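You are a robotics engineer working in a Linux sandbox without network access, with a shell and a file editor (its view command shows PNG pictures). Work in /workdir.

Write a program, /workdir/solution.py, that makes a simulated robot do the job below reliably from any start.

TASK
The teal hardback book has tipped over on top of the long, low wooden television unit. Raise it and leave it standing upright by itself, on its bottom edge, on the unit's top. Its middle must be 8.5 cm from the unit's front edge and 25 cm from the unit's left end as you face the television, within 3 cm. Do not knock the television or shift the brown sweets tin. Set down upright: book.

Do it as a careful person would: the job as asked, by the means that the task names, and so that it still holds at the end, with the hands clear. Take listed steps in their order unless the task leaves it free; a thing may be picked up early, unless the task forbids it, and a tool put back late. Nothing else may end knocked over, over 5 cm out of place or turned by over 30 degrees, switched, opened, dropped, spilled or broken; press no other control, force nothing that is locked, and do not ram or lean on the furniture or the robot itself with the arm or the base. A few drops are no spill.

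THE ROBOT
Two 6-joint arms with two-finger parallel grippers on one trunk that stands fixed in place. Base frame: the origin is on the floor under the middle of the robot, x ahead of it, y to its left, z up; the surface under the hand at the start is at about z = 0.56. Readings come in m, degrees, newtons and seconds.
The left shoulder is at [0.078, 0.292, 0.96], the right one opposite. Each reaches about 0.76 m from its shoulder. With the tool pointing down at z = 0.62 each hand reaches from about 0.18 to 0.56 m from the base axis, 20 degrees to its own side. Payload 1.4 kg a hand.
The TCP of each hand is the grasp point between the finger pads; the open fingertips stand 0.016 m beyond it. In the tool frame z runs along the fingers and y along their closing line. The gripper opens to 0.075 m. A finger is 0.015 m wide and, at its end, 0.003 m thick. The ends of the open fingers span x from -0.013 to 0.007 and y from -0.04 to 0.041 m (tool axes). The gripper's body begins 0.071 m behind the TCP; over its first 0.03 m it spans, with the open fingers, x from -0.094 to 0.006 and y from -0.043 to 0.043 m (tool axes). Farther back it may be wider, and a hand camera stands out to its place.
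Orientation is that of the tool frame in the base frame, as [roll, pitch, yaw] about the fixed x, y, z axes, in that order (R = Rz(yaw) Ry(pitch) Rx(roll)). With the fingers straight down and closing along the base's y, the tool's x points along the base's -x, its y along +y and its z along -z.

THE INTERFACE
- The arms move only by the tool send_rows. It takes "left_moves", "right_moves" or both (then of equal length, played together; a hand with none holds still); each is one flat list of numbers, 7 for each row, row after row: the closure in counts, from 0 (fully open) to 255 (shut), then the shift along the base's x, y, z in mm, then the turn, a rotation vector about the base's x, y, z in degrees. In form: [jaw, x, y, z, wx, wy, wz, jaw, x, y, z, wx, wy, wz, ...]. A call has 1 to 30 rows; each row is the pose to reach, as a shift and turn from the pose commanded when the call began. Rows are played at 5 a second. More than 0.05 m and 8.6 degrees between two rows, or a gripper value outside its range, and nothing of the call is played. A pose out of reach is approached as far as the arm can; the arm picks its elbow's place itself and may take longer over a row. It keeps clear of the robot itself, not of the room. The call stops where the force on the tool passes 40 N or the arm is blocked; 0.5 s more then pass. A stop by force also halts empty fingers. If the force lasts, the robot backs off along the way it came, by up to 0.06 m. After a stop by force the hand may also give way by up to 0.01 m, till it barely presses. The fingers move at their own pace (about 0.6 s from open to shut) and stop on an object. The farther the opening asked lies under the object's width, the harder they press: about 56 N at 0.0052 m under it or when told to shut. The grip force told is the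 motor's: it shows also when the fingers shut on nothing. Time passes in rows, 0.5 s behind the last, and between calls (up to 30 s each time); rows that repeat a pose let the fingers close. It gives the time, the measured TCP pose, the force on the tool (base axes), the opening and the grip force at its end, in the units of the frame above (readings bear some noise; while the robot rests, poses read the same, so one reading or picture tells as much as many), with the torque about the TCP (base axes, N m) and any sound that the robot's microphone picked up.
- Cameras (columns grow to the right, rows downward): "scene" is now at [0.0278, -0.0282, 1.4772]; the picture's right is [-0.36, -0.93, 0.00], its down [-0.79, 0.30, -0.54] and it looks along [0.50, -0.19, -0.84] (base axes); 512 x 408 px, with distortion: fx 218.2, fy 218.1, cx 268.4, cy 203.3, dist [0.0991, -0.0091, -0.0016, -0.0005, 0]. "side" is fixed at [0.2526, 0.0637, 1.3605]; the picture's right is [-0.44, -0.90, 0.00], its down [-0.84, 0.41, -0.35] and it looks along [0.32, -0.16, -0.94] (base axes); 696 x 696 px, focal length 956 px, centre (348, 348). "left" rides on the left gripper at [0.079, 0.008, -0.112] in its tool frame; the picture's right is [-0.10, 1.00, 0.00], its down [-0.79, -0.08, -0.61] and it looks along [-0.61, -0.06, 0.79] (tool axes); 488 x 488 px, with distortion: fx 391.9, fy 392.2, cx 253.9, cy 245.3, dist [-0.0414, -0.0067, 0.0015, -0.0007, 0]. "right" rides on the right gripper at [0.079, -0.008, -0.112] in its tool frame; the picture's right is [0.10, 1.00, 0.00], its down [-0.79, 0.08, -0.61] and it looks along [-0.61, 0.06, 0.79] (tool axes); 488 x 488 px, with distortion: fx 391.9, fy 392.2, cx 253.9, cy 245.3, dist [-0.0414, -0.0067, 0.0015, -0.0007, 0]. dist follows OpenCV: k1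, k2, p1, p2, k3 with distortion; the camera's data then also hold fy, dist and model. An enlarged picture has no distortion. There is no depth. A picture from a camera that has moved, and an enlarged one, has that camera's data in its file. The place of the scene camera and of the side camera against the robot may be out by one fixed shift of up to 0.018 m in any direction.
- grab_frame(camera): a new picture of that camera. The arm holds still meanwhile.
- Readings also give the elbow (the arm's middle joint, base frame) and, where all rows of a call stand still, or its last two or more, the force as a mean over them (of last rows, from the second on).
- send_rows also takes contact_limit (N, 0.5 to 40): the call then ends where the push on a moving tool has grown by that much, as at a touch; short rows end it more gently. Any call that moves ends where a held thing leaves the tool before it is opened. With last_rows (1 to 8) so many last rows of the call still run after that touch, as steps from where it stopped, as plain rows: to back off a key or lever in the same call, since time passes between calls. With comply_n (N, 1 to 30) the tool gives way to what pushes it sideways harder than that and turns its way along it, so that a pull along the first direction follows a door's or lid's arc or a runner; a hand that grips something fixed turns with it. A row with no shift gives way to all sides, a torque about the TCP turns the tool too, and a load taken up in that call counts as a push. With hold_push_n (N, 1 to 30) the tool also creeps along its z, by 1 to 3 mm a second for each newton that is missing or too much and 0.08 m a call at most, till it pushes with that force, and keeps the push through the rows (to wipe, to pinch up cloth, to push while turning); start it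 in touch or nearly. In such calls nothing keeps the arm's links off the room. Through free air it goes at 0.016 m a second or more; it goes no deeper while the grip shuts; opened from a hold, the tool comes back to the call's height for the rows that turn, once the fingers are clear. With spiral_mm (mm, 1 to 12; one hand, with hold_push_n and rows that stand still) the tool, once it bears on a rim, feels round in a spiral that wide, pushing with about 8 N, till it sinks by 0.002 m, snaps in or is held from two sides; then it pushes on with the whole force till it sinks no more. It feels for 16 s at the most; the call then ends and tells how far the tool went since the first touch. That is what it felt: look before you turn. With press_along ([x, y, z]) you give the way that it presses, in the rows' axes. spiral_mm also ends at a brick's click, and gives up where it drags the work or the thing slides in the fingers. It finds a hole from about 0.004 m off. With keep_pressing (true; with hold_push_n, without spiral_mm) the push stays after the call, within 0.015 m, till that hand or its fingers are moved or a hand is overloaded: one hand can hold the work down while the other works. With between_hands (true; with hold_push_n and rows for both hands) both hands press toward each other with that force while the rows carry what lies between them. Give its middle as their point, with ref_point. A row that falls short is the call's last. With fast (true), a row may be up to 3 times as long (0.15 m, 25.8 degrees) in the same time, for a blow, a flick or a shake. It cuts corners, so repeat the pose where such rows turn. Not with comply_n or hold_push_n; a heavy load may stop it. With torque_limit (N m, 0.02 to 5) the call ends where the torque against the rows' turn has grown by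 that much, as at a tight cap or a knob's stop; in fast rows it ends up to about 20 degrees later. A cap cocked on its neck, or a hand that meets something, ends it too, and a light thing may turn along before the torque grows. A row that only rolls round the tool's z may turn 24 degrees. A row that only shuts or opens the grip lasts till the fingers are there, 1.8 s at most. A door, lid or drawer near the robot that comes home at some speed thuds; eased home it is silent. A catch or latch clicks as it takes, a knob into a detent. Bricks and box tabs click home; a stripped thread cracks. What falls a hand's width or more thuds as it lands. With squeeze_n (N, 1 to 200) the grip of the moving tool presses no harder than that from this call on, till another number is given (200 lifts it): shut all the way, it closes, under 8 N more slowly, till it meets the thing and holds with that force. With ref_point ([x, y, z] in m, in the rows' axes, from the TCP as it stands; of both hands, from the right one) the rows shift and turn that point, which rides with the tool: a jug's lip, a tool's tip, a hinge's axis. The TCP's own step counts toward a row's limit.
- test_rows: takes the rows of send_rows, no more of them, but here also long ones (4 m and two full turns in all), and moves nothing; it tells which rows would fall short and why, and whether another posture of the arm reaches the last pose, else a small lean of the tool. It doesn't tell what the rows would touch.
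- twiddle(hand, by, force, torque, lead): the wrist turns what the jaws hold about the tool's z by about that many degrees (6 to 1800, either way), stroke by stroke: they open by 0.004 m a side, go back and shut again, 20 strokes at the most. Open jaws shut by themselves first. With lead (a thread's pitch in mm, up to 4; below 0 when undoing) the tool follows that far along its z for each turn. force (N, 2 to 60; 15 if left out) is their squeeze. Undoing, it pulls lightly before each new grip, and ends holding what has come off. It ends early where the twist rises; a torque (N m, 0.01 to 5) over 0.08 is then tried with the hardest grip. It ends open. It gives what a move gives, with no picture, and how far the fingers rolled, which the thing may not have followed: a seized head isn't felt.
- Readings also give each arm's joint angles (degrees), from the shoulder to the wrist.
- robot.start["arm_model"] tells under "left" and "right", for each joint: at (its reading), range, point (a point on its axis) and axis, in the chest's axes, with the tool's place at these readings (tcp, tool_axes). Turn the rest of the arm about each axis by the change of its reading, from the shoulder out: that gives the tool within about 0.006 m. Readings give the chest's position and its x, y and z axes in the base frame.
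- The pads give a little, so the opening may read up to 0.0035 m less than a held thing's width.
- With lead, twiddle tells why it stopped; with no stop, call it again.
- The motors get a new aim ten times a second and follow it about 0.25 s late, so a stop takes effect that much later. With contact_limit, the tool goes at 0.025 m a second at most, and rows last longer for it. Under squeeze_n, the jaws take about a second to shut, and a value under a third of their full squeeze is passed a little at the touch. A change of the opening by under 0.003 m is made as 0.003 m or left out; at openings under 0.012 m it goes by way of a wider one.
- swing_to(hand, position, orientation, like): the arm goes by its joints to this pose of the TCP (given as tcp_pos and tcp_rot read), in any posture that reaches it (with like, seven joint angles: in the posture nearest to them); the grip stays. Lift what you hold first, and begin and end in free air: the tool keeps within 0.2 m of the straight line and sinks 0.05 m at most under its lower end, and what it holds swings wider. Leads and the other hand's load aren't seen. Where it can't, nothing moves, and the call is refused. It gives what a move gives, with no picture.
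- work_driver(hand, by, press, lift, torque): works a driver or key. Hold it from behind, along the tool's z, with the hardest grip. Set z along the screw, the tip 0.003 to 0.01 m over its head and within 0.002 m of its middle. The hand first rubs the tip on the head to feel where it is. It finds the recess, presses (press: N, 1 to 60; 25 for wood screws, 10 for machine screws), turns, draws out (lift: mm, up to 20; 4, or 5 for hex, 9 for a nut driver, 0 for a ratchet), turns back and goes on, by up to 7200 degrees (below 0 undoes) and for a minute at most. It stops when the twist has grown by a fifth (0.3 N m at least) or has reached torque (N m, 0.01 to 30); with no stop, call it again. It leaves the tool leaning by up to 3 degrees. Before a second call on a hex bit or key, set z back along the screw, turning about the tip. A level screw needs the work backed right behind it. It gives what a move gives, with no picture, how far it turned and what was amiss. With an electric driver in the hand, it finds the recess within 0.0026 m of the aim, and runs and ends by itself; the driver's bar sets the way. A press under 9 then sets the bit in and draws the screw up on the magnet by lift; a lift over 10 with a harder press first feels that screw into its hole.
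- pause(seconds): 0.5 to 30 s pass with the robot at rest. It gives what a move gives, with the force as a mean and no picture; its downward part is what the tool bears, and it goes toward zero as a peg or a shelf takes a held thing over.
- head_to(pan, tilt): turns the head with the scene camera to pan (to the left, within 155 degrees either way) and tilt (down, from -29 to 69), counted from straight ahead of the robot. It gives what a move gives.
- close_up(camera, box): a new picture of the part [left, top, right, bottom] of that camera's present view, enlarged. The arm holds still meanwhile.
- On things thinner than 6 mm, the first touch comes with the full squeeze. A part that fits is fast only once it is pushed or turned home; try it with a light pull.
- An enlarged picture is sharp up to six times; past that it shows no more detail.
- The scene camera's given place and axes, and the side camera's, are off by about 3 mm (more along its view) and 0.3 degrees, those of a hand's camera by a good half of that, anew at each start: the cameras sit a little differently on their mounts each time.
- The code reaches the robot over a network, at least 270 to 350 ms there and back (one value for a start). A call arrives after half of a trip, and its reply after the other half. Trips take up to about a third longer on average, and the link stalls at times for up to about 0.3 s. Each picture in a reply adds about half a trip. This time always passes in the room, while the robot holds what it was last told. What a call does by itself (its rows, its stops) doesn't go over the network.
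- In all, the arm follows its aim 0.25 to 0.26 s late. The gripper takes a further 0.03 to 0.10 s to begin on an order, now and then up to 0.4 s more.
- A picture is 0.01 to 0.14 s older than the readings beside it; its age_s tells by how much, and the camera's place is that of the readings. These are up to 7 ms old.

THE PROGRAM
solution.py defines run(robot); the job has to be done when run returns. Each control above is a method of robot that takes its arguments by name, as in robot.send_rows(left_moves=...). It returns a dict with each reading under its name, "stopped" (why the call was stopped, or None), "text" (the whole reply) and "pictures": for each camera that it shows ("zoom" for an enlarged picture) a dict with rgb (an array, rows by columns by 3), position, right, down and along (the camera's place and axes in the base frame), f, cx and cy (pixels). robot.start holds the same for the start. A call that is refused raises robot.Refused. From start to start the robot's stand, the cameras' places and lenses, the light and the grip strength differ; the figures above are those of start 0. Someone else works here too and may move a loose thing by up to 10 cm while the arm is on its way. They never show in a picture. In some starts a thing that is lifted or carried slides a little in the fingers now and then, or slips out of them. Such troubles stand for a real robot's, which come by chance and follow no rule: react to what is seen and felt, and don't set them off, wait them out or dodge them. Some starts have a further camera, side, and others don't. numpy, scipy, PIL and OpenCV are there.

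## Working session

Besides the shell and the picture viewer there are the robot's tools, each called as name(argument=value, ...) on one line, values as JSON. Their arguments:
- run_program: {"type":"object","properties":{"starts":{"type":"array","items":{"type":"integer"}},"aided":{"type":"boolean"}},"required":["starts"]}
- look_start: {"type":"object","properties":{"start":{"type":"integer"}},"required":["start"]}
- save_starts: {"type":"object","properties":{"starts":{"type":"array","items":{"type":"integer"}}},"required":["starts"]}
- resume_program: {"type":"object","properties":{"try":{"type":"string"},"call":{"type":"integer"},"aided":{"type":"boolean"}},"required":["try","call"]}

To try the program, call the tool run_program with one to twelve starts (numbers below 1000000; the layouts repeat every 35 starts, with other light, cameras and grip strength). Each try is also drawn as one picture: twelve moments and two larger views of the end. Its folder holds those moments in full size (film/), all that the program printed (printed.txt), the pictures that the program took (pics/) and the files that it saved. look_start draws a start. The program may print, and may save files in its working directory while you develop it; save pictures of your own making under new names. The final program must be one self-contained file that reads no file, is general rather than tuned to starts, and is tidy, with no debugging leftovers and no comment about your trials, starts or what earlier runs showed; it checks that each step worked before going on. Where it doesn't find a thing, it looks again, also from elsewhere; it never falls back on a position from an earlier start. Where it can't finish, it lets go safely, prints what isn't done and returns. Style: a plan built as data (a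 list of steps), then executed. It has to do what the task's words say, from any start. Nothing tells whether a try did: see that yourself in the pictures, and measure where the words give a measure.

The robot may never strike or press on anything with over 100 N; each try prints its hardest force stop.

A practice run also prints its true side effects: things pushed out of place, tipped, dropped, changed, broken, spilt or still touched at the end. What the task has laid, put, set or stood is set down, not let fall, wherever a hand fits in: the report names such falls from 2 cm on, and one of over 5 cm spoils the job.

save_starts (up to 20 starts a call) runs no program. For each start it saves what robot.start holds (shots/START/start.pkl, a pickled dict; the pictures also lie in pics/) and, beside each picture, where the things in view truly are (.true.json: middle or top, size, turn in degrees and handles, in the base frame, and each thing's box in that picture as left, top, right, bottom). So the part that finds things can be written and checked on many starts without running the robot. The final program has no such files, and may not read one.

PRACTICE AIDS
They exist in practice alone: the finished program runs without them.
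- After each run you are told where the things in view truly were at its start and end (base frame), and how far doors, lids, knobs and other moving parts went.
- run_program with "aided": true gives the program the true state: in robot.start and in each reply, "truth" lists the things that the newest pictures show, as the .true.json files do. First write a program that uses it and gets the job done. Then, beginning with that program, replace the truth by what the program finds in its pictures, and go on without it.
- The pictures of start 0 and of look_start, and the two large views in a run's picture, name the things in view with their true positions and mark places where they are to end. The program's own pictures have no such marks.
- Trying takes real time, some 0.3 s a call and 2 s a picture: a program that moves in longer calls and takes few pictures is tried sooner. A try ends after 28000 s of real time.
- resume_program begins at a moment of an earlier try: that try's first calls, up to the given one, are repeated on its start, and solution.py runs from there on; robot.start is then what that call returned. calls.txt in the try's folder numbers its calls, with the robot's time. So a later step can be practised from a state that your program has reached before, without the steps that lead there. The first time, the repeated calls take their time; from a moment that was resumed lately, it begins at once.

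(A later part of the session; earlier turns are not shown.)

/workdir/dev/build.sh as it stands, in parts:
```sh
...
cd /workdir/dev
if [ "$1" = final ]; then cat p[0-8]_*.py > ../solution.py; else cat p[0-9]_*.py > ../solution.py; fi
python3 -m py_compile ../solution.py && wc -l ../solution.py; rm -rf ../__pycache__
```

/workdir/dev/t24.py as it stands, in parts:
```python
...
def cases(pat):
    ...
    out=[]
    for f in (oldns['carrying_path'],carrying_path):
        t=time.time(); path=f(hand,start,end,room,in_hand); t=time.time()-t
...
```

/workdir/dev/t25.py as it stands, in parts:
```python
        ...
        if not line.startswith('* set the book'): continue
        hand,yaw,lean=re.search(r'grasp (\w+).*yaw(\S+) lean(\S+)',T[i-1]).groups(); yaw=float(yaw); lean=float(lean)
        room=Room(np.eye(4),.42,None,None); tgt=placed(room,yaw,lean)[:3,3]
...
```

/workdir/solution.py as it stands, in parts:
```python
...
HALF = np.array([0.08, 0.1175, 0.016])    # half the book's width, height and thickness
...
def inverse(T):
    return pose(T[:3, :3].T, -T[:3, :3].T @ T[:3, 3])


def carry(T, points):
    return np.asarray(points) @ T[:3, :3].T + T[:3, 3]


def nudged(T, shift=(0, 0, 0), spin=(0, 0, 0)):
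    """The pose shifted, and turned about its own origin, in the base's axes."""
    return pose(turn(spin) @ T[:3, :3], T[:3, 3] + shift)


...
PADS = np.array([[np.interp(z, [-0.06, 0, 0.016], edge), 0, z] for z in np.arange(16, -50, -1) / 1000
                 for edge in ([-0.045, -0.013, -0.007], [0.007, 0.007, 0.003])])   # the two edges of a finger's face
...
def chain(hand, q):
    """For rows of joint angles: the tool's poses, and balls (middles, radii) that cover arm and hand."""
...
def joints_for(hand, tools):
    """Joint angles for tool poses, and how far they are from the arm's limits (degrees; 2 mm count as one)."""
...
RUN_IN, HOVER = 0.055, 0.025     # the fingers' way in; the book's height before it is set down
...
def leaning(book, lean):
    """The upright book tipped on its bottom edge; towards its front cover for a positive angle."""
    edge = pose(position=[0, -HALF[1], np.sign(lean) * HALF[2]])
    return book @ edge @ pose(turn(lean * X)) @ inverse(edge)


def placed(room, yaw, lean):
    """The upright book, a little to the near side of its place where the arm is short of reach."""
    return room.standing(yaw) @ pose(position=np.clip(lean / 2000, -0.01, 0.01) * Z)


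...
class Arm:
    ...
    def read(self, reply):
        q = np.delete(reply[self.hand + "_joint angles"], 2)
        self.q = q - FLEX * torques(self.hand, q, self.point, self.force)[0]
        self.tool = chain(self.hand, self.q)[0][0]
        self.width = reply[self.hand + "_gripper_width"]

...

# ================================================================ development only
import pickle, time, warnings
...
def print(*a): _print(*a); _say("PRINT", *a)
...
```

run_program(starts=[203,238,180,215,175,198], aided=true)

```text
start 203: the program ran to its end; ended at 445 s after 154 calls; force stops 0; side effects: sweets box was pushed out of place; picture: runs/032_start203/film.png
truly, at the start (base frame, m): book middle [0.627, -0.08, 0.6], turned 39.0 degrees; television middle [0.247, -0.54, 0.8], turned -140.0 degrees; television cord middle [0.568, -0.467, 0.592]; television plug middle [0.722, -0.407, 0.78], turned -140.0 degrees
truly, at the end (base frame, m): book middle [0.552, -0.124, 0.677], turned -141.0 degrees; television rack top top [0.627, -0.057, 0.56], turned -140.0 degrees
truly, parts that move: toy cupboard left door turns from 0 (shut) to 100 (open) degrees: 0 at the start, 0 to 0 on the way, 0 at the end; toy cupboard right door turns from 0 (shut) to 100 (open) degrees: 0 at the start, 0 to 0 on the way, 0 at the end
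Could not set the book down: the book doesn't show in the hand.
Could not draw the book over the front edge: the book doesn't show by the fingers.
Could not set the book down: the book doesn't show in the hand.
The book stands upright, 0.5 cm from its place.

start 238: the program ran to its end; ended at 214 s after 83 calls; force stops 0; side effects: none; picture: runs/032_start238/film.png
truly, at the start (base frame, m): book middle [0.627, -0.08, 0.6], turned 39.0 degrees; television middle [0.247, -0.54, 0.8], turned -140.0 degrees; television cord middle [0.568, -0.467, 0.592]; television plug middle [0.722, -0.407, 0.78], turned -140.0 degrees; sweets tin middle [0.721, -0.061, 0.577], turned 130.0 degrees
truly, at the end (base frame, m): book middle [0.544, -0.115, 0.677], turned -170.0 degrees
truly, parts that move: toy cupboard left door turns from 0 (shut) to 100 (open) degrees: 0 at the start, 0 to 0 on the way, 0 at the end; toy cupboard right door turns from 0 (shut) to 100 (open) degrees: 0 at the start, 0 to 0 on the way, 0 at the end
Could not carry the book over its place: the left arm was stopped in row 27 (left hand): the held thing left the tool; the commanded pose is now the measured one.
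The book stands upright, 0.7 cm from its place.

start 180: the program ran to its end; ended at 155 s after 60 calls; force stops 0; side effects: none; picture: runs/032_start180/film.png
truly, at the start (base frame, m): book middle [0.643, -0.033, 0.6], turned 43.0 degrees; television middle [0.289, -0.513, 0.8], turned -137.0 degrees; sweets tin middle [0.735, -0.008, 0.577], turned 133.0 degrees
truly, at the end (base frame, m): book middle [0.568, -0.076, 0.677], turned -157.0 degrees; television rack top top [0.641, -0.01, 0.56], turned -137.0 degrees
truly, parts that move: toy cupboard left door turns from 0 (shut) to 100 (open) degrees: 0 at the start, 0 to 0 on the way, 0 at the end; toy cupboard right door turns from 0 (shut) to 100 (open) degrees: 0 at the start, 0 to 0 on the way, 0 at the end
The book stands upright, 0.1 cm from its place.

start 215: the program ran to its end; ended at 138 s after 53 calls; force stops 0; side effects: none; picture: runs/032_start215/film.png
truly, at the start (base frame, m): book middle [0.643, -0.033, 0.6], turned 43.0 degrees; television middle [0.289, -0.513, 0.8], turned -137.0 degrees; television cord middle [0.605, -0.423, 0.592]; television plug middle [0.755, -0.355, 0.78], turned -137.0 degrees; sweets tin middle [0.735, -0.008, 0.577], turned 133.0 degrees
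truly, at the end (base frame, m): book middle [0.561, -0.076, 0.677], turned -147.0 degrees; television rack top top [0.641, -0.01, 0.56], turned -137.0 degrees
truly, parts that move: toy cupboard left door turns from 0 (shut) to 100 (open) degrees: 0 at the start, 0 to 0 on the way, 0 at the end; toy cupboard right door turns from 0 (shut) to 100 (open) degrees: 0 at the start, 0 to 0 on the way, 0 at the end
The book stands upright, 0.7 cm from its place.

start 175: the program ran to its end; ended at 50 s after 17 calls; force stops 0; side effects: none; picture: runs/032_start175/film.png
truly, at the start (base frame, m): book middle [0.597, -0.013, 0.6], turned 39.0 degrees; television middle [0.217, -0.473, 0.8], turned -140.0 degrees; television cord middle [0.537, -0.401, 0.592]; television plug middle [0.691, -0.341, 0.78], turned -140.0 degrees; sweets tin middle [0.69, 0.006, 0.577], turned 130.0 degrees
truly, at the end (base frame, m): book middle [0.573, -0.076, 0.576], turned -56.0 degrees; television rack top top [0.597, 0.009, 0.56], turned -140.0 degrees; sweets tin middle [0.69, 0.006, 0.577], turned 130.0 degrees; toy cupboard left door middle [0.55, 0.105, 0.332], turned to 0.0 degrees (shut 0.0, open 100.0); toy cupboard right door middle [0.358, -0.054, 0.332], turned to 0.0 degrees (shut 0.0, open 100.0)
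truly, parts that move: toy cupboard left door turns from 0 (shut) to 100 (open) degrees: 0 at the start, 0 to 0 on the way, 0 at the end; toy cupboard right door turns from 0 (shut) to 100 (open) degrees: 0 at the start, 0 to 0 on the way, 0 at the end
Could not bring the hand to the book: the hand's camera doesn't see the book where it should be.
Could not go on: the left arm doesn't reach that far.
Not done: the book is not known to stand upright at its place.

start 198: the program ran to its end; ended at 140 s after 53 calls; force stops 0; side effects: none; picture: runs/032_start198/film.png
truly, at the start (base frame, m): book middle [0.65, -0.022, 0.6], turned 39.0 degrees; television middle [0.266, -0.479, 0.8], turned -141.0 degrees; television cord middle [0.587, -0.41, 0.592]; television plug middle [0.742, -0.351, 0.78], turned -141.0 degrees; sweets tin middle [0.744, -0.004, 0.577], turned 129.0 degrees; toy cupboard right door middle [0.411, -0.062, 0.332], turned to 0.0 degrees (shut 0.0, open 100.0)
truly, at the end (base frame, m): book middle [0.572, -0.064, 0.677], turned -141.0 degrees; television rack top top [0.65, 0.0, 0.56], turned -141.0 degrees
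truly, parts that move: toy cupboard right door turns from 0 (shut) to 100 (open) degrees: 0 at the start, 0 to 0 on the way, 0 at the end; toy cupboard left door turns from 0 (shut) to 100 (open) degrees: 0 at the start, 0 to 0 on the way, 0 at the end
The book stands upright, 0.2 cm from its place.
```

```bash
cd /workdir/runs; cut -c1-250 032_start203/trace.txt | sed -n '4,75p'; echo; cut -c1-250 032_start175/trace.txt; echo;  cut -c1-250 032_start238/trace.txt | sed -n '4,45p'
```

```text
* find the book and the furniture (call 4)
   #10 measure c[164.8 112.5  40.5] up[-18.3  -0.1 -71.7] yaw-0 low-0.0 sup[0.99, 1.0] TRUE [0.627, -0.08, 0.6] yaw39.0 tilt90 z[0.56, 0.641]
   room [683.5  99.2 554.9] depth 0.423 tv [395.  197.3] tin [ 32.  106.5 140.  191.5]
* look at the book from close by (call 10)
   first choice cost34.8 lean4
     #12 l q[   8.2   84.8   89.4  -58.8   20.4 -114.8] e[ 0.  -0.2  0.   0.1  0.1  0.2] mm[ 0.9 -0.2  1.3] deg0.1 w74.9 F[0. 0. 0.] R[1 0 1]
   #13 check_unmoved c[164.8 112.5  40.5] up[-18.3  -0.1 -71.7] yaw-0 low-0.0 sup[0.99, 1.0] TRUE [0.627, -0.08, 0.6] yaw39.0 tilt90 z[0.56, 0.641] tin [0.721, -0.061, 0.577]
   #14 sight shift[-7.1 15.4 15.5] twist[-0.1  5.   1.3] sup[0.66, 0.99]
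   grasp left at[-60.   98.9   0. ] slant30 way-1 skew[  0.  -0. -20.] depth32 yaw80 lean0 cost29.4
* bring the hand to the book (call 14)
     #15 l q[   8.    95.4   79.2  -58.6   19.6 -115.6] e[ 0.2 -0.2  0.2  0.3  0.4 -0.2] mm[ 0.2 -1.2  0. ] deg0.3 w74.9 F[0. 0. 0.] R[-2 -1  3]
   #16 sight shift[-7.  13.6 14.6] twist[0.2 5.  1.1] sup[0.47, 0.48]
     #17 l q[   9.    97.5   75.   -59.9   20.5 -112.3] e[-0.1 -0.1  0.  -0.5  0.1  0.5] mm[1.4 0.8 1.6] deg0.3 w74.9 F[0. 0. 0.] R[0 0 0]
* put the fingers round the book (call 17)
   #18 check_unmoved c[164.8 112.5  40.5] up[-18.3  -0.1 -71.7] yaw-0 low-0.0 sup[0.98, 1.0] TRUE [0.627, -0.08, 0.6] yaw39.0 tilt90 z[0.56, 0.641] tin [0.721, -0.061, 0.577]
     #19 l q[  13.2  105.1   55.   -51.    24.2 -108.4] e[-0.1 -0.1  0.  -0.3 -0.1  0.4] mm[0.8 0.8 1.3] deg0.2 w74.9 F[0. 0. 0.] R[-4  2  5]
* take hold of the book (call 19)
     #20 l q[  13.3  105.7   54.9  -50.7   24.6 -109.5] e[-0.   0.5 -0.1  0.   0.3 -0.7] mm[-1.8  1.  -4.5] deg0.5 w43.3 F[0. 0. 0.] R[-4  2  3]
     #21 l q[  13.   108.6   49.1  -50.6   22.9 -110.3] e[ 0.  -0.1 -0.  -2.  -1.4 -1.6] mm[-1.8 -2.8  9.5] deg4.0 w38.4 F[0.  0.  3.5] R[-3  0 -1]
     #22 l q[  13.1  108.6   48.7  -50.8   22.9 -110.7] e[ 0.1 -0.1 -0.4 -2.2 -1.4 -2. ] mm[-0.6 -4.2 12.6] deg4.9 w31.9 F[0.  0.  3.5] R[ 0 -1 -5]
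* lift the book (call 22)
   #23 watch c[166.  121.8  57.7] up[ -4.7   6.2 -82.2] yaw-3 low22.6 sup[0.96, 1.0] TRUE [0.633, -0.089, 0.616] yaw91.0 tilt84 z[0.58, 0.651] tin [0.721, -0.061, 0.577] held [-56.7 105.5   5.9] [-1.2  2.3  4.2]
     #24 l q[  13.2  102.3   58.1  -51.7   23.5 -110.7] e[0.1 0.4 0.4 1.4 0.6 0. ] mm[ -3.4   0.8 -10.3] deg2.2 w31.9 F[0. 0. 7.] R[  5  -1 -14]
     #25 l q[  13.1  102.1   57.6  -52.3   23.5 -110.4] e[ 0.   0.2 -0.1  0.8  0.6  0.3] mm[ 0.6  1.  -4.1] deg1.3 w31.9 F[0. 0. 7.] R[ -2   0 -10]
   #26 watch c[162.6 125.1  79.6] up[ -3.9   6.9 -82. ] yaw-2 low44.1 sup[0.97, 1.0] TRUE [0.638, -0.089, 0.639] yaw98.0 tilt83 z[0.602, 0.675] tin [0.721, -0.06, 0.577] held [-55.  108.4   8.9] [-1.   2.4  4.2]
* carry the book over its place (call 26)
     #28 l q[ 42.   60.8  50.4  39.3  85.3 -22.4] e[-0.  -0.5  0.  -1.3 -0.5  0.2] mm[ 3.7 -5.   6.1] deg1.8 w31.9 F[0. 0. 7.] R[-10   9  -8]
   grasp left at[-60.   98.9   0. ] slant30 way-1 skew[  0.  -0. -20.] depth32 yaw80 lean4 cost29.4
* set the book down (call 28)
   #29 watch c[162.6 125.1  79.6] up[ -3.9   6.9 -82. ] yaw-2 low44.1 sup[0.08, 0.7] TRUE [0.512, -0.083, 0.717] yaw-150.0 tilt29 z[0.575, 0.859] tin [0.726, -0.039, 0.577] held [-55.  108.4   8.9] [-1.   2.4  4.2]
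PRINT Could not set the book down: the book doesn't show in the hand.
   !! call 35 send_rows None | time: 113.6 left_tcp_pos: [0.6062, 0.0309, 0.6399] left_tcp_rot: [97.4, -3.7, 9.9] left_contact_force: [-1.9, 0.0, 1.6] left_mean force: [-2.05, 0.49, 1.98] left_wrist_torque: [-0.01, 0.08, 0.02] left_gripper_width: 0.0
     #35 l q[  13.6  105.5   54.   -51.8   25.  -109.8] e[-28.4  44.2   3.7 -92.4 -60.8 -87.2] mm[ 113.7  114.4 -180.4] deg109.7 w74.9 F[0. 0. 0.] R[-2  0  2]
     #36 l q[  13.6  107.4   51.7  -53.7   25.  -111.1] e[-0.   1.9 -2.3 -1.9 -0.  -1.3] mm[ 0.4 -0.2  0.8] deg3.5 w74.9 F[0. 0. 0.] R[ 1 -1  0]
     #37 l q[   7.6  104.2   62.   -59.6   19.2 -115.8] e[ 0.1  3.  -2.5 -3.9  0.   0.3] mm[-3.4 -0.7 -5.2] deg3.2 w74.9 F[0. 0. 0.] R[ 6 -2 -9]
     #39 l q[ 23.1 -12.6  60.2  -7.7  89.4  23.6] e[-0.9  2.4 -4.8  2.3 -0.6 -0.4] mm[3.1 2.  8.8] deg1.1 w74.9 F[0. 0. 0.] R[2 0 2]
     #40 l q[ 23.1 -12.6  60.1  -7.7  89.4  23.6] e[-0.9  2.4 -4.9  2.3 -0.6 -0.4] mm[2.5 2.2 9.4] deg1.1 w74.9 F[0. 0. 0.] R[0 0 1]
* find the book and the furniture (call 40)
   #46 measure c[ 88.7 145.6  24.3] up[ -0.3  -3.8 -86.2] yaw31 low0.0 sup[0.74, 1.0] TRUE [0.688, -0.055, 0.611] yaw21.0 tilt90 z[0.595, 0.627]
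   room [676.5 112.9 569.5] depth 0.423 tv [395.  197.3] tin None
* put the fingertips on the cover (call 46)
     #48 r q[21.4 58.6 94.2 -7.3 93.8 95.2] e[ 0.1 -0.2  0.3  0.2  0.2  0. ] mm[-2.  -0.6 -0.8] deg0.4 w74.9 F[0. 0. 0.] R[-4 -2  2]
   #49 check_unmoved c[ 88.7 145.6  24.3] up[ -0.3  -3.8 -86.2] yaw31 low0.0 sup[0.51, 1.0] TRUE [0.688, -0.055, 0.611] yaw21.0 tilt90 z[0.595, 0.627] tin [0.727, -0.039, 0.577]
   #50 sight shift[-11.7  18.9  44.8] twist[-2.2 -3.7  3.6] sup[0.9, 1.0]
     #51 r q[21.3 58.7 94.3 -7.3 93.8 95.4] e[-0.  -0.1  0.4  0.2  0.2  0.2] mm[-2.5 -1.8 -2.2] deg0.6 w0.0 F[0. 0. 0.] R[0 0 2]
     #52 r q[16.7 74.7 66.4  6.4 90.3 96.1] e[ 0.1 -0.3  0.7 -0.9 -0.  -0. ] mm[0.2 0.7 1.2] deg0.5 w0.0 F[0. 0. 0.] R[-8 -4  4]
   #53 check_unmoved c[ 88.7 145.6  24.3] up[ -0.3  -3.8 -86.2] yaw31 low0.0 sup[0.61, 1.0] TRUE [0.688, -0.055, 0.611] yaw21.0 tilt90 z[0.595, 0.627] tin [0.727, -0.039, 0.577]
     #54 r q[16.7 80.3 62.2  5.3 90.3 96.2] e[ 0.1 -0.1 -0.1 -0.  -0.   0.1] mm[0.9 0.9 1.6] deg0.2 w0.0 F[0. 0. 0.] R[-3 -1  3]
   stroke right [ 53.5  47.8 -29.7] z [-52.3  23.4 -81.9] shift [   0.  -100.1    0. ]
* draw the book over the front edge (call 54)
     #55 r q[16.8 80.6 62.   6.3 90.5 96.2] e[ 0.1  0.3 -0.2  1.   0.2  0. ] mm[-4.3 -0.8 -4.8] deg1.2 w0.0 F[-0.   0.  -2.6] R[ 4  2 -1]
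     #56 r q[16.7 80.7 62.2  7.3 90.4 96.2] e[-0.1  0.1  0.2  1.  -0.1  0. ] mm[-4.8 -2.2 -4.1] deg1.3 w0.0 F[-0.   0.  -6.9] R[-1  0 10]
     #57 r q[16.6 80.  62.1  7.  89.5 96.6] e[-0.1 -0.7 -0.1 -0.3 -0.9  0.4] mm[5.1 3.1 9.1] deg1.5 w0.0 F[ -0.    0.  -13.9] R[ 1  0 19]
     #58 r q[ 21.   76.2  70.7   3.3  89.2 101.2] e[-0.4 -0.6  1.   0.6 -2.7  0.5] mm[-7.3  1.6  0.5] deg2.9 w0.0 F[ -4.7   5.8 -17.3] R[ 4 -7 22]
   #59 find_again c[ 88.7 145.6  24.3] up[ -0.3  -3.8 -86.2] yaw31 low0.0 sup[0.11, 0.92] TRUE [0.656, -0.056, 0.606] yaw35.0 tilt95 z[0.56, 0.653] tin [0.727, -0.038, 0.577]
PRINT Could not draw the book over the front edge: the book doesn't show by the fingers.
     #61 r q[ 21.   77.3  71.    3.4  89.  101.3] e[ 0.   1.1  0.3  0.1 -0.2  0.1] mm[ -7.9  -2.4 -12.1] deg1.5 w0.0 F[0. 0. 0.] R[ 0 -1 -3]
     #62 r q[ 21.   69.3  75.9   7.2  89.  101.2] e[ 0.   0.5  0.2 -0.  -0.  -0.1] mm[-3.6 -1.4 -6.2] deg0.7 w0.0 F[0. 0. 0.] R[ 3  1 -3]
     #64 r q[ 23.6 -15.5  64.7 -10.1  89.7  24.3] e[-0.4 -0.5 -0.3 -0.1 -0.3  0.3] mm[-6.6 -3.9  4.3] deg0.9 w0.0 F[0. 0. 0.] R[ 0 -1 -1]
     #65 r q[ 23.6 -15.5  64.7 -10.1  89.7  24.3] e[-0.4 -0.5 -0.3 -0.1 -0.3  0.3] mm[-6.6 -3.9  4.3] deg0.9 w74.9 F[0. 0. 0.] R[ 2 -1  0]
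* find the book and the furniture (call 65)
   #71 measure c[128.3 111.5  46.5] up[-15.3  -4.9 -73.9] yaw13 low-0.0 sup[0.98, 1.0] TRUE [0.655, -0.056, 0.606] yaw35.0 tilt95 z[0.56, 0.652]
   room [671.8 118.1 599.7] depth 0.423 tv [395.  197.3] tin None
* look at the book from close by (call 71)
   first choice cost23.0 lean0
     #73 l q[   4.8   81.3  105.2  -83.7   21.4 -106.7] e[-0.1  0.1  0.6 -1.2 -0.3  1.1] mm[-2.8  1.   0.1] deg0.6 w74.9 F[0. 0. 0.] R[2 0 2]
   #74 check_unmoved c[128.3 111.5  46.5] up[-15.3  -4.9 -73.9] yaw13 low-0.0 sup[0.99, 1.0] TRUE [0.655, -0.056, 0.606] yaw35.0 tilt95 z[0.56, 0.652] tin [0.727, -0.038, 0.577]
   #75 sight shift[-13.1  20.1  21.5] twist[-1.6  6.1 -0.8] sup[0.73, 1.0]
   grasp left at[-60.  103.9   0. ] slant36 way-1 skew[ -0.  -0. -10.] depth25 yaw70 lean0 cost22.6
* bring the hand to the book (call 75)
     #76 l q[   7.3  102.1   82.2  -84.    25.  -110.6] e[-0.1  0.1  0.5 -1.2 -0.4  1. ] mm[-2.9  0.8  0.7] deg0.5 w74.9 F[0. 0. 0.] R[0 1 3]
   #77 sight shift[-11.7  18.9  15.3] twist[-0.6  5.  -1.1] sup[0.51, 0.6]

* fold the arms out of the view (call 0)
     #2 l q[ 24.6 -14.6  65.1 -10.1  90.5  23.6] e[ 0.6  0.4  0.1 -0.1  0.5 -0.4] mm[ 3.7 -3.1 -2.1] deg0.4 w74.9 F[0. 0. 0.] R[-2  2 -6]
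     #4 r q[ 24.3 -14.7  64.7  -9.7  90.1  23.9] e[ 0.3  0.3 -0.3  0.3  0.1 -0.1] mm[ 1.5  1.9 -0.6] deg0.3 w74.9 F[0. 0. 0.] R[ 0 -1  2]
* find the book and the furniture (call 4)
   #10 measure c[165.8 112.4  41.2] up[-18.7  -0.2 -71.3] yaw-0 low0.0 sup[1.0, 1.0] TRUE [0.597, -0.013, 0.6] yaw39.0 tilt90 z[0.56, 0.641]
   room [661.9 168.4 556.1] depth 0.425 tv [395.4 197.1] tin [ 34.  108.5 142.  195.5]
* look at the book from close by (call 10)
   first choice cost25.5 lean0
     #12 l q[   0.9   83.2  100.5  -69.8   18.7 -109.7] e[ 0.  -0.2  0.   0.8 -0.1 -0.3] mm[-0.3 -0.5 -0.3] deg0.4 w74.9 F[0. 0. 0.] R[0 0 2]
   #13 check_unmoved c[165.8 112.4  41.2] up[-18.7  -0.2 -71.3] yaw-0 low0.0 sup[0.99, 1.0] TRUE [0.597, -0.013, 0.6] yaw39.0 tilt90 z[0.56, 0.641] tin [0.69, 0.006, 0.577]
   #14 sight shift[-11.   17.    8.9] twist[-0.9  3.9 -0.1] sup[0.44, 0.98]
   grasp left at[-60.  100.2   0. ] slant18 way-1 skew[  5.  -0. -20.] depth32 yaw80 lean0 cost24.5
* bring the hand to the book (call 14)
     #15 l q[   1.4   93.5   95.5  -76.9   26.8 -112.2] e[-0.1 -0.5 -0.   0.7 -0.2 -0.5] mm[2.2 0.7 2.3] deg0.3 w74.9 F[0. 0. 0.] R[0 2 3]
   #16 sight shift[-11.   17.    8.9] twist[-0.9  3.9 -0.1] sup[0.11, 0.88]
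PRINT Could not bring the hand to the book: the hand's camera doesn't see the book where it should be.
     #17 l q[   1.4   93.4   95.5  -76.9   26.8 -112.1] e[-0.  -0.1 -0.   0.  -0.   0.1] mm[ 0.6 -0.   0.7] deg0.0 w74.9 F[0. 0. 0.] R[ 0 -1 -4]
PRINT Could not go on: the left arm doesn't reach that far.
PRINT Not done: the book is not known to stand upright at its place.

* find the book and the furniture (call 4)
   #10 measure c[166.2 112.5  41.3] up[-18.6  -0.3 -71.4] yaw0 low-0.0 sup[0.99, 1.0] TRUE [0.627, -0.08, 0.6] yaw39.0 tilt90 z[0.56, 0.641]
   room [679.7 125.2 552. ] depth 0.425 tv [395.8 199.5] tin [ 34.  108.5 142.  193.5]
* look at the book from close by (call 10)
   first choice cost29.4 lean0
     #12 l q[   5.8   83.5   91.8  -56.2   18.6 -114. ] e[ 0.  -0.2  0.5 -0.3  0.1  0.3] mm[-1.  -0.1  0.7] deg0.2 w75.1 F[0. 0. 0.] R[2 0 0]
   #13 check_unmoved c[166.2 112.5  41.3] up[-18.6  -0.3 -71.4] yaw0 low-0.0 sup[0.98, 1.0] TRUE [0.627, -0.08, 0.6] yaw39.0 tilt90 z[0.56, 0.641] tin [0.721, -0.061, 0.577]
   #14 sight shift[-3.2 -7.6 18.5] twist[0.6 5.2 0.4] sup[0.48, 0.86]
   grasp left at[-60.   92.9   0. ] slant30 way-1 skew[  0.  -0. -20.] depth38 yaw80 lean0 cost27.9
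* bring the hand to the book (call 14)
     #15 l q[   8.3   97.3   77.7  -64.    20.7 -111.8] e[-0.1  0.  -0.2 -0.2  0.1 -0.2] mm[1.8 0.7 1.3] deg0.6 w75.1 F[0. 0. 0.] R[-4  1  7]
   #16 sight shift[ -4.7 -13.1  17.6] twist[0.2 4.8 1. ] sup[0.52, 0.47]
     #17 l q[   9.8   98.2   74.6  -61.1   21.5 -111.4] e[-0.2  0.   0.2 -0.1 -0.2 -0.1] mm[-0.5  2.  -0.7] deg0.1 w75.1 F[0. 0. 0.] R[-5  2  7]
* put the fingers round the book (call 17)
   #18 check_unmoved c[166.2 112.5  41.3] up[-18.6  -0.3 -71.4] yaw0 low-0.0 sup[0.97, 1.0] TRUE [0.627, -0.08, 0.6] yaw39.0 tilt90 z[0.56, 0.641] tin [0.721, -0.061, 0.577]
     #19 l q[  13.9  105.8   53.7  -51.4   25.1 -107.9] e[-0.2  0.  -0.3  0.  -0.5 -0.1] mm[1.2 1.3 1.9] deg0.4 w75.1 F[0. 0. 0.] R[-5  2  6]
     #20 l q[  14.1  105.8   53.7  -51.3   25.3 -107.8] e[-0.   0.  -0.3  0.1 -0.3  0. ] mm[ 0.7 -0.3  1.3] deg0.3 w75.1 F[0. 0. 0.] R[ 4 -1 -3]
* take hold of the book (call 20)
     #21 l q[  14.3  105.9   54.9  -51.4   26.3 -108.7] e[ 0.2  0.1  0.9  0.   0.7 -0.9] mm[-3.4  0.5 -6.1] deg0.8 w44.7 F[0. 0. 0.] R[-5  2  3]
     #22 l q[  14.   109.1   48.   -50.7   24.1 -108.8] e[ 0.2 -0.2 -0.1 -1.6 -1.5 -1. ] mm[-2.5 -4.7  9. ] deg3.3 w38.3 F[0.  0.  3.5] R[-1  1 -2]
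     #23 l q[  14.   109.4   47.2  -51.4   24.1 -108.9] e[ 0.2  0.1 -0.9 -2.3 -1.5 -1.1] mm[-0.5 -5.2 12.7] deg4.4 w32.8 F[0.  0.  3.5] R[-6  2  3]
* lift the book (call 23)
   #24 watch c[166.3 125.   57. ] up[ -6.9   6.6 -80.4] yaw-3 low18.1 sup[0.95, 1.0] TRUE [0.636, -0.09, 0.615] yaw82.0 tilt83 z[0.575, 0.655] tin [0.721, -0.061, 0.577] held [-54.  102.6   7.5] [-2.8  3.   1.8]
     #25 l q[  14.3  103.    57.4  -52.6   24.7 -108.8] e[0.3 0.4 0.9 1.2 0.6 0.1] mm[ -6.5  -0.4 -13.3] deg2.6 w32.5 F[0. 0. 7.] R[  4  -2 -15]
     #26 l q[  14.1  102.7   55.7  -53.    24.4 -108.3] e[ 0.1  0.1 -0.8  0.8  0.3  0.6] mm[ 2.5 -1.1  0. ] deg0.8 w32.5 F[0. 0. 7.] R[-3  0 -8]
   #27 watch c[157.6 131.7  83.4] up[ -5.7   8.1 -80.1] yaw-0 low43.1 sup[0.97, 1.0] TRUE [0.647, -0.09, 0.641] yaw96.0 tilt81 z[0.6, 0.682] tin [0.721, -0.06, 0.577] held [-51.3 103.6  11.4] [-3.6  0.4  3.3]
* carry the book over its place (call 27)
   !! call 28 send_rows stopped in row 27 (left hand): the held thing left the tool; the commanded pose is now the measured one | time: 82.1 left_tcp_pos: [0.6272, -0.0625, 0.8908] left_tcp_rot: [102.1, 35.7, 9.8] left_contact_force: [1.2, -0.4, -0.1
     #28 l q[ 21.3  65.8  60.  -12.7  25.8 -74.7] e[0. 0. 0. 0. 0. 0.] mm[0. 0. 0.] deg0.0 w0.0 F[0. 0. 0.] R[1 0 0]
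   grasp left at[-60.   92.9   0. ] slant30 way-1 skew[  0.  -0. -20.] depth38 yaw60 lean4 cost27.9
PRINT Could not carry the book over its place: the left arm was stopped in row 27 (left hand): the held thing left the tool; the commanded pose is now the measured one.
     #29 l q[ 21.3  65.8  60.  -12.7  25.8 -74.7] e[0. 0. 0. 0. 0. 0.] mm[0. 0. 0.] deg0.0 w74.8 F[0. 0. 0.] R[1 0 0]
     #30 l q[ 21.3  65.8  60.  -12.7  25.8 -74.7] e[ 0. -0.  0.  0.  0.  0.] mm[0. 0. 0.] deg0.0 w74.8 F[0. 0. 0.] R[ 1 -1  0]
     #31 l q[ 16.2  60.1  68.3  -9.7  21.5 -80.3] e[ 0.1  0.4 -0.1  0.1  0.4  0.1] mm[ 0.1 -0.8 -4.1] deg0.6 w74.8 F[0. 0. 0.] R[ 6 -2 -2]
     #33 l q[ 24.3 -15.7  65.2 -10.6  90.1  23.9] e[ 0.3 -0.7  0.2 -0.6  0.1 -0.1] mm[-7.8  2.3  4. ] deg1.1 w74.8 F[0. 0. 0.] R[1 1 3]
     #34 l q[ 24.2 -15.7  65.2 -10.6  90.1  23.9] e[ 0.2 -0.7  0.2 -0.6  0.1 -0.1] mm[-7.5  2.7  4. ] deg1.1 w74.8 F[0. 0. 0.] R[0 0 1]
* find the book and the furniture (call 34)
   #40 measure c[238.   51.   20.5] up[ -1.8   1.  -88. ] yaw21 low-0.0 sup[0.97, 1.0] TRUE [0.534, -0.077, 0.576] yaw-40.0 tilt90 z[0.56, 0.592]
   room [675.  112.  569.6] depth 0.425 tv [395.8 199.5] tin [ -2.   88.5 106.  171.5]
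* look at the book from close by (call 40)
   first choice cost7.6 lean0
     #42 l q[  19.7   82.7  119.   -79.3   22.7 -110.3] e[ 0.1  0.1  0.2 -0.6  0.1  0.2] mm[-1.3 -0.3 -0. ] deg0.1 w74.8 F[0. 0. 0.] R[1 0 3]
```

View /workdir/runs/032_start203/film.png

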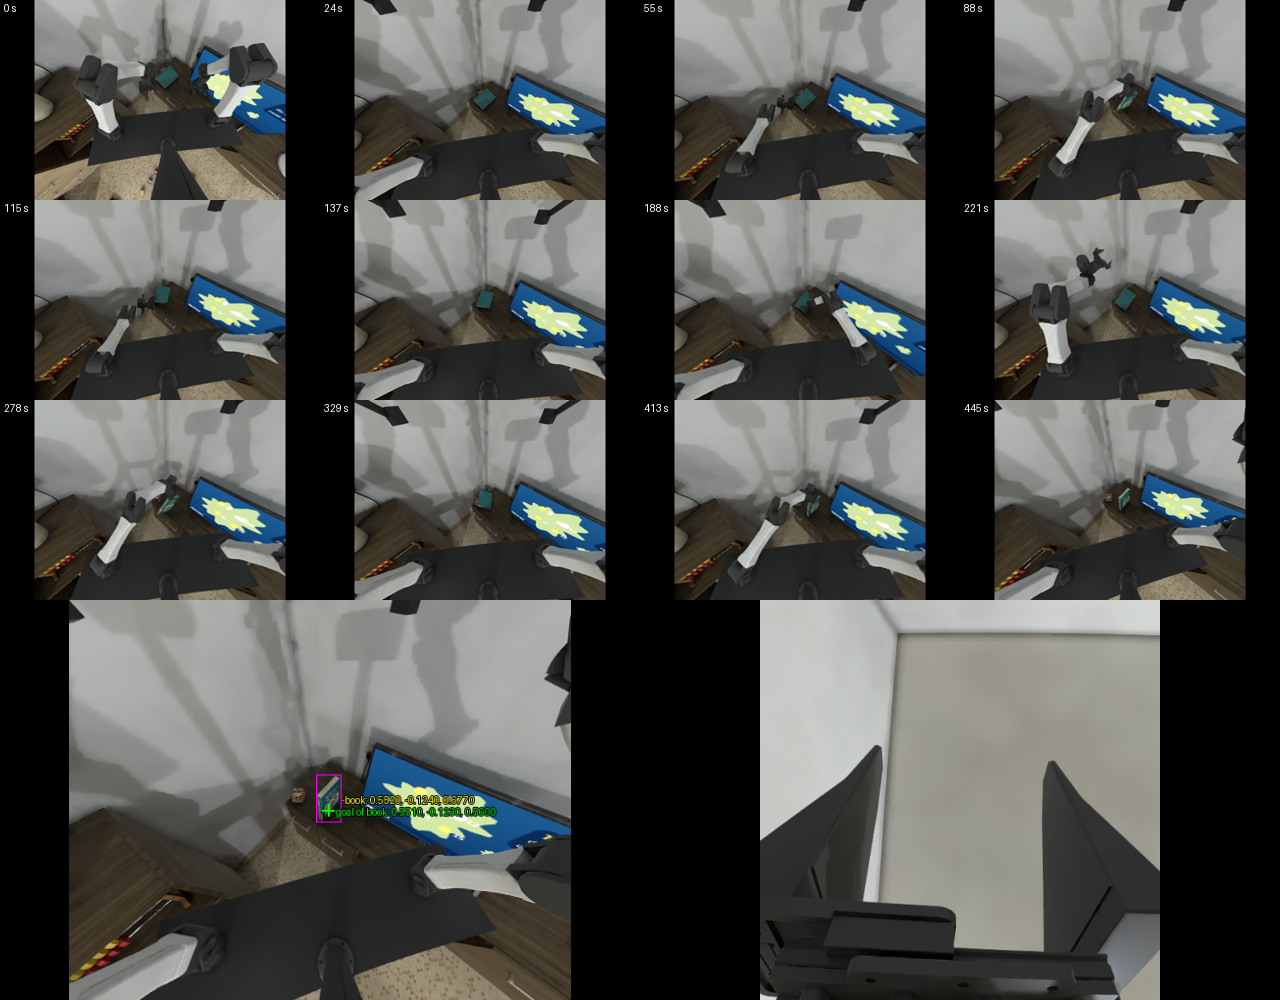

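```bash
cd /workdir/dev; cat > t26.py <<'EOF'
from t24 import *
np.set_printoptions(precision=0)
for name,hand,room,l in cases(sys.argv[1]):
    ns={}; src=open('/workdir/runs/'+name+'/solution.py').read().split('# =========')[0]; exec(src,ns)
    room=ns['Room'](room.frame,room.depth,room.screen,room.tin)
    T=open('/workdir/runs/'+name+'/trace.txt').read(); after=T[T.index('carry the book over its place (call %d)'%l['n']):].split('\n')
    g=[x for x in after if x.startswith('   grasp')][0]; yaw,lean=map(float,re.search(r'yaw(\S+) lean(\S+)',g).groups())
    res=[x for x in after[:8] if 'watch' in x or 'PRINT' in x]
    res=' '.join(x[40:100] if 'PRINT' in x else x[x.index('held'):] for x in res[:1]+[x for x in res[1:] if 'PRINT' in x])
    tool,book=l['tool'],l['fit']; in_hand=inverse(tool)@book; held=inverse(in_hand)
    start=joints_for(hand,tool)[0]; end=joints_for(hand,nudged(leaning(placed(room,yaw,lean),lean),HOVER*Z)@held)[0]
    path=ns['carrying_path'](hand,start,end,room,in_hand)
    if path is None: continue
    B=chain(hand,path)[0]@in_hand
    pads=carry(held,PADS); pads=pads[(np.abs(pads)<HALF)[:,:2].all(1)]; c=pads.mean(0); r=np.linalg.norm((pads-c)[:,:2],axis=1).mean()
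    tq=7*np.cross(c,B[:,2,:3])[:,2]
    print(name,hand[0],re.search(r'way\S+',g).group(0),'c',c[:2]*1000,'r%.1f'%(r*1000),'tq',tq[::3]*100,'max/r %.0f'%(np.abs(tq).max()/r),'ztop%.0f'%(1000*(B[:,2,3].max()-room.frame[2,3])),res,flush=True)
EOF
(python3 t26.py '02[68]' > a.txt & python3 t26.py '03[12]' > b.txt; wait); cat a.txt b.txt
```

```text
026_start20 r way1 c [-42. 101.] r13.3 tq [  9.  -1. -10. -20. -29. -37. -42. -38. -30.] max/r 32 ztop157 held [-41.8  98.1   6.2] [-1.9  4.3  0.9]
026_start21 l way1 c [-48. 103.] r12.2 tq [  9.   0.  -9. -18. -25. -30. -33. -33. -32.] max/r 27 ztop154 held [-43.3 102.2  -2.8] [ 2.9  1.2 -1.8]
026_start22 l way1 c [-29. 109.] r9.2 tq [ 22.  12.   2.  -7. -16. -22. -25. -24. -19.] max/r 27 ztop162 held [-33.1 119.4  11.2] [0.6 3.9 1.6]
026_start25 l way1 c [-45. 107.] r10.4 tq [  0.  -8. -17. -24. -31. -33. -35. -34. -31.] max/r 34 ztop155 held [-37.8 103.5  -6.4] [ 4.   3.4 -1.6]
026_start26 l way1 c [ -7. 105.] r11.5 tq [  7.   1.  -4.  -8. -11. -13. -13. -11.  -5.] max/r 12 ztop166 held [-10.4 102.9   4.6] [-3.4  1.6 -7.4]
026_start27 l way1 c [-46. 104.] r12.6 tq [ 15.   4.  -7. -17. -27. -36. -39. -37. -32.] max/r 31 ztop161 held [-45.7  98.5   1.9] [-1.6  2.7  1.5]
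026_start28 l way1 c [-50. 100.] r14.8 tq [  6.  -2. -10. -18. -24. -29. -32. -33. -33.] max/r 23 ztop157 held [-42.6  98.7   5.7] [-0.3  9.3  3.7]
026_start29 l way1 c [-34. 108.] r9.5 tq [ 24.  15.   6.  -1.  -9. -16. -20. -22. -22.] max/r 26 ztop157 held [-37.6 111.2   9.7] [-0.1 -0.1  2.8]
026_start32 l way1 c [-28. 108.] r10.0 tq [ 28.  17.   8.   1.  -8. -16. -19. -20. -18.] max/r 28 ztop152 held [-36.5 106.3  11.9] [-4.   3.1 -1.7]
026_start33 l way1 c [-43. 107.] r10.5 tq [ 20.  12.   3.  -5. -12. -18. -23. -26. -28.] max/r 26 ztop159 held [-47.7 109.2  13.4] [-1.   1.7 -1.3]
026_start8 l way1 c [-47. 104.] r13.5 tq [ 27.  13.   1.  -9. -26. -31. -36. -37. -33.] max/r 27 ztop159 held [-50.   97.6  -2.1] [-1.   6.8 -4.4]
028_start105 l way1 c [-36. 106.] r14.9 tq [ 21.  12.  -0. -10. -18. -29. -32. -31. -25.] max/r 22 ztop157 held [-31.3 106.2   9.1] [-0.3  1.5  3.1]
028_start108 r way1 c [ -0. 101.] r15.1 tq [ -5. -17. -24. -28. -27. -24.  -8.   1.  -0.] max/r 19 ztop202 held [ 0.2 99.8  0.3] [0.2 3.1 0.8]
028_start110 l way1 c [-45. 107.] r12.0 tq [ 21.  11.   1.  -8. -15. -25. -29. -30. -28.] max/r 25 ztop157 held [-48.3 110.1   8.9] [-3.6  2.1 -1.1]
028_start117 l way1 c [-43. 106.] r10.9 tq [ 22.  10.  -1. -10. -24. -28. -31. -30. -28.] max/r 28 ztop151 held [-49.3 104.6  14.6] [-1.   0.5  2.4]
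028_start117 r way1 c [-19.  94.] r17.5 tq [-12. -13. -13. -14. -14. -15. -15. -15. -14.] max/r 9 ztop145 held [-15.8  85.3   8.5] [0.6 3.6 1.2]
028_start129 l way1 c [-47. 100.] r16.2 tq [ 26.  14.   1.  -8. -28. -35. -38. -39. -33.] max/r 24 ztop156 held [-33.9  98.7   3.8] [ 0.2 -8.  -2.9]
028_start133 l way-1 c [-52. 108.] r10.1 tq [  6. -10. -27. -42. -52. -58. -59. -50. -37.] max/r 58 ztop187 place: the left arm was stopped in row 8 (left hand): the he
028_start133 l way1 c [-45. 105.] r12.3 tq [ 15.   3. -10. -21. -30. -37. -40. -38. -31.] max/r 33 ztop166 held [-41.  116.7  11.9] [0.3 3.9 3.1]
028_start133 l way1 c [-44. 106.] r11.1 tq [ 10.   1.  -9. -19. -26. -32. -34. -34. -29.] max/r 31 ztop156 held [-41.3 101.4   5.3] [0.1 4.8 2.9]
028_start137 l way1 c [-38. 104.] r12.1 tq [ 18.   9.  -1.  -9. -16. -26. -27. -27. -24.] max/r 23 ztop155 held [-40.1 106.3  11.6] [-4.1  4.4 -1.6]
028_start138 l way1 c [-47. 107.] r10.4 tq [ 28.  15.   4.  -5. -15. -26. -29. -32. -31.] max/r 30 ztop150 held [-49.5 101.8   3.5] [-0.4  1.9 -1.8]
028_start23 l way1 c [-47. 100.] r14.9 tq [ 19.   7.  -5. -15. -26. -33. -37. -36. -32.] max/r 25 ztop163 held [-45.8  89.9   4.8] [-1.6  6.5 -0.9]
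028_start30 r way1 c [-52.  95.] r16.6 tq [  5.  -3. -12. -20. -26. -38. -42. -42. -37.] max/r 26 ztop156 place: there is no free way for the book.
028_start30 r way1 c [-55.  96.] r16.2 tq [  2.  -7. -16. -23. -32. -40. -44. -44. -39.] max/r 28 ztop154 held [-57.  104.9  -7.3] [0.8 3.9 1.3]
028_start31 l way1 c [-44. 105.] r12.5 tq [ 19.   7.  -4. -13. -21. -28. -33. -33. -30.] max/r 27 ztop165 held [-42.8 103.1   8.3] [-2.7  3.5 -3.2]
028_start34 l way1 c [-39. 108.] r10.3 tq [ 23.  11.  -1. -11. -20. -28. -32. -31. -27.] max/r 31 ztop163 held [-49.3 119.5  18.5] [-3.4 11.4  1.1]
031_start143 r way1 c [-58.  96.] r16.5 tq [  2.  -7. -15. -19. -20. -25. -30. -38. -40.] max/r 24 ztop185 held [-57.1  97.1  -3.6] [-0.3  1.5  1. ]
031_start145 l way1 c [-43. 105.] r12.6 tq [ 19.  11.   4.  -1.  -6.  -9. -13. -21. -27.] max/r 22 ztop166 held [-46.5 105.7  14.5] [-3.5  1.8 -1. ]
031_start152 l way1 c [-42. 105.] r11.5 tq [ 22.  13.   5.  -2.  -7. -10. -16. -23. -27.] max/r 24 ztop167 held [-46.4 104.9  13.9] [-1.1  0.6  2. ]
031_start152 l way-1 c [-19.  98.] r19.2 tq [-14. -14. -13. -13. -13. -13. -13. -13. -13.] max/r 7 ztop148 held [-12.   92.4  13.4] [-0.2 -0.4  1.5]
031_start157 r way1 c [-52.  99.] r14.9 tq [  9.  -2. -11. -16. -17. -20. -23. -30. -36.] max/r 24 ztop186 held [-48.9  88.9   4.8] [-1.7  0.6 -0.9]
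031_start160 r way1 c [-55.  94.] r17.4 tq [  5.  -5. -13. -17. -18. -22. -27. -32. -38.] max/r 22 ztop186 held [-48.6  89.9   0.3] [-1.2  3.7  0.4]
031_start161 l way1 c [-43. 104.] r12.5 tq [ 20.   9.   0.  -6.  -9. -11. -16. -25. -29.] max/r 23 ztop175 held [-38.9 102.8   4.5] [ 2.5  0.5 -0.5]
031_start163 l way1 c [-42. 104.] r13.1 tq [ 19.  10.   1.  -4.  -8. -11. -15. -24. -28.] max/r 22 ztop173 held [-41.  103.9   8.2] [-1.4  0.1 -1. ]
031_start168 l way1 c [-44. 105.] r11.2 tq [ 18.   9.   2.  -3.  -7. -10. -14. -22. -28.] max/r 25 ztop166 held [-45.8 105.7  12.9] [0.1 3.3 3.2]
031_start168 r way1 c [-1. 93.] r19.6 tq [ 0.  0. -0. -1. -1. -1. -1. -1. -1.] max/r 1 ztop148 held [-6.1 83.1  6.9] [1.2 1.  3.8]
031_start169 l way1 c [-45. 102.] r13.4 tq [ 15.   6.  -2.  -7. -10. -12. -18. -26. -30.] max/r 22 ztop169 held [-47.7  87.9   8.6] [0.2 1.6 2.9]
031_start170 r way1 c [-52.  96.] r16.0 tq [  3.  -6. -14. -18. -18. -21. -24. -33. -37.] max/r 23 ztop186 held [-55.4 109.3  -9.2] [1.1 3.2 1.1]
031_start172 l way1 c [-41. 103.] r13.2 tq [ 21.  12.   3.  -2.  -6.  -9. -13. -21. -27.] max/r 21 ztop170 held [-43.  106.4   8.6] [-3.8  1.3 -1.3]
031_start173 l way1 c [-37. 107.] r10.4 tq [ 19.   9.   1.  -4.  -6.  -7. -11. -19. -24.] max/r 23 ztop172 held [-44.  101.3  11.3] [-1.1  1.  -1.4]
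032_start180 l way-1 c [-53. 102.] r13.3 tq [ -3. -26. -45. -58. -65. -65. -59. -50. -37.] max/r 50 ztop186 held [-67.9  93.5  12.1] [  2.9 -25.2   0.4]
032_start198 l way-1 c [-53. 103.] r12.5 tq [ -0. -31. -56. -71. -74. -70. -61. -49. -37.] max/r 59 ztop171 held [-54.5 103.7   9.9] [  2.7 -16.7   0.1]
032_start203 l way-1 c [-53. 105.] r11.0 tq [  1. -25. -47. -62. -68. -66. -59. -49. -37.] max/r 62 ztop168 held [-55.  108.4   8.9] [-1.   2.4  4.2] ook doesn't show in the hand.Traceback (most recent call last):
  File "/workdir/dev/t26.py", line 3, in <module>
    for name,hand,room,l in cases(sys.argv[1]):
                            ~~~~~^^^^^^^^^^^^^
  File "/workdir/dev/t24.py", line 16, in cases
    tv=num(re.search(r'tv \[(.*?)\]',r).group(1))/1000; tin=num(re.search(r'tin \[(.*?)\]',r).group(1)).reshape(2,2)/1000
                                                                ^^^^^^^^^^^^^^^^^^^^^^^^^^^^^^^^^^^
AttributeError: 'NoneType' object has no attribute 'group'
```

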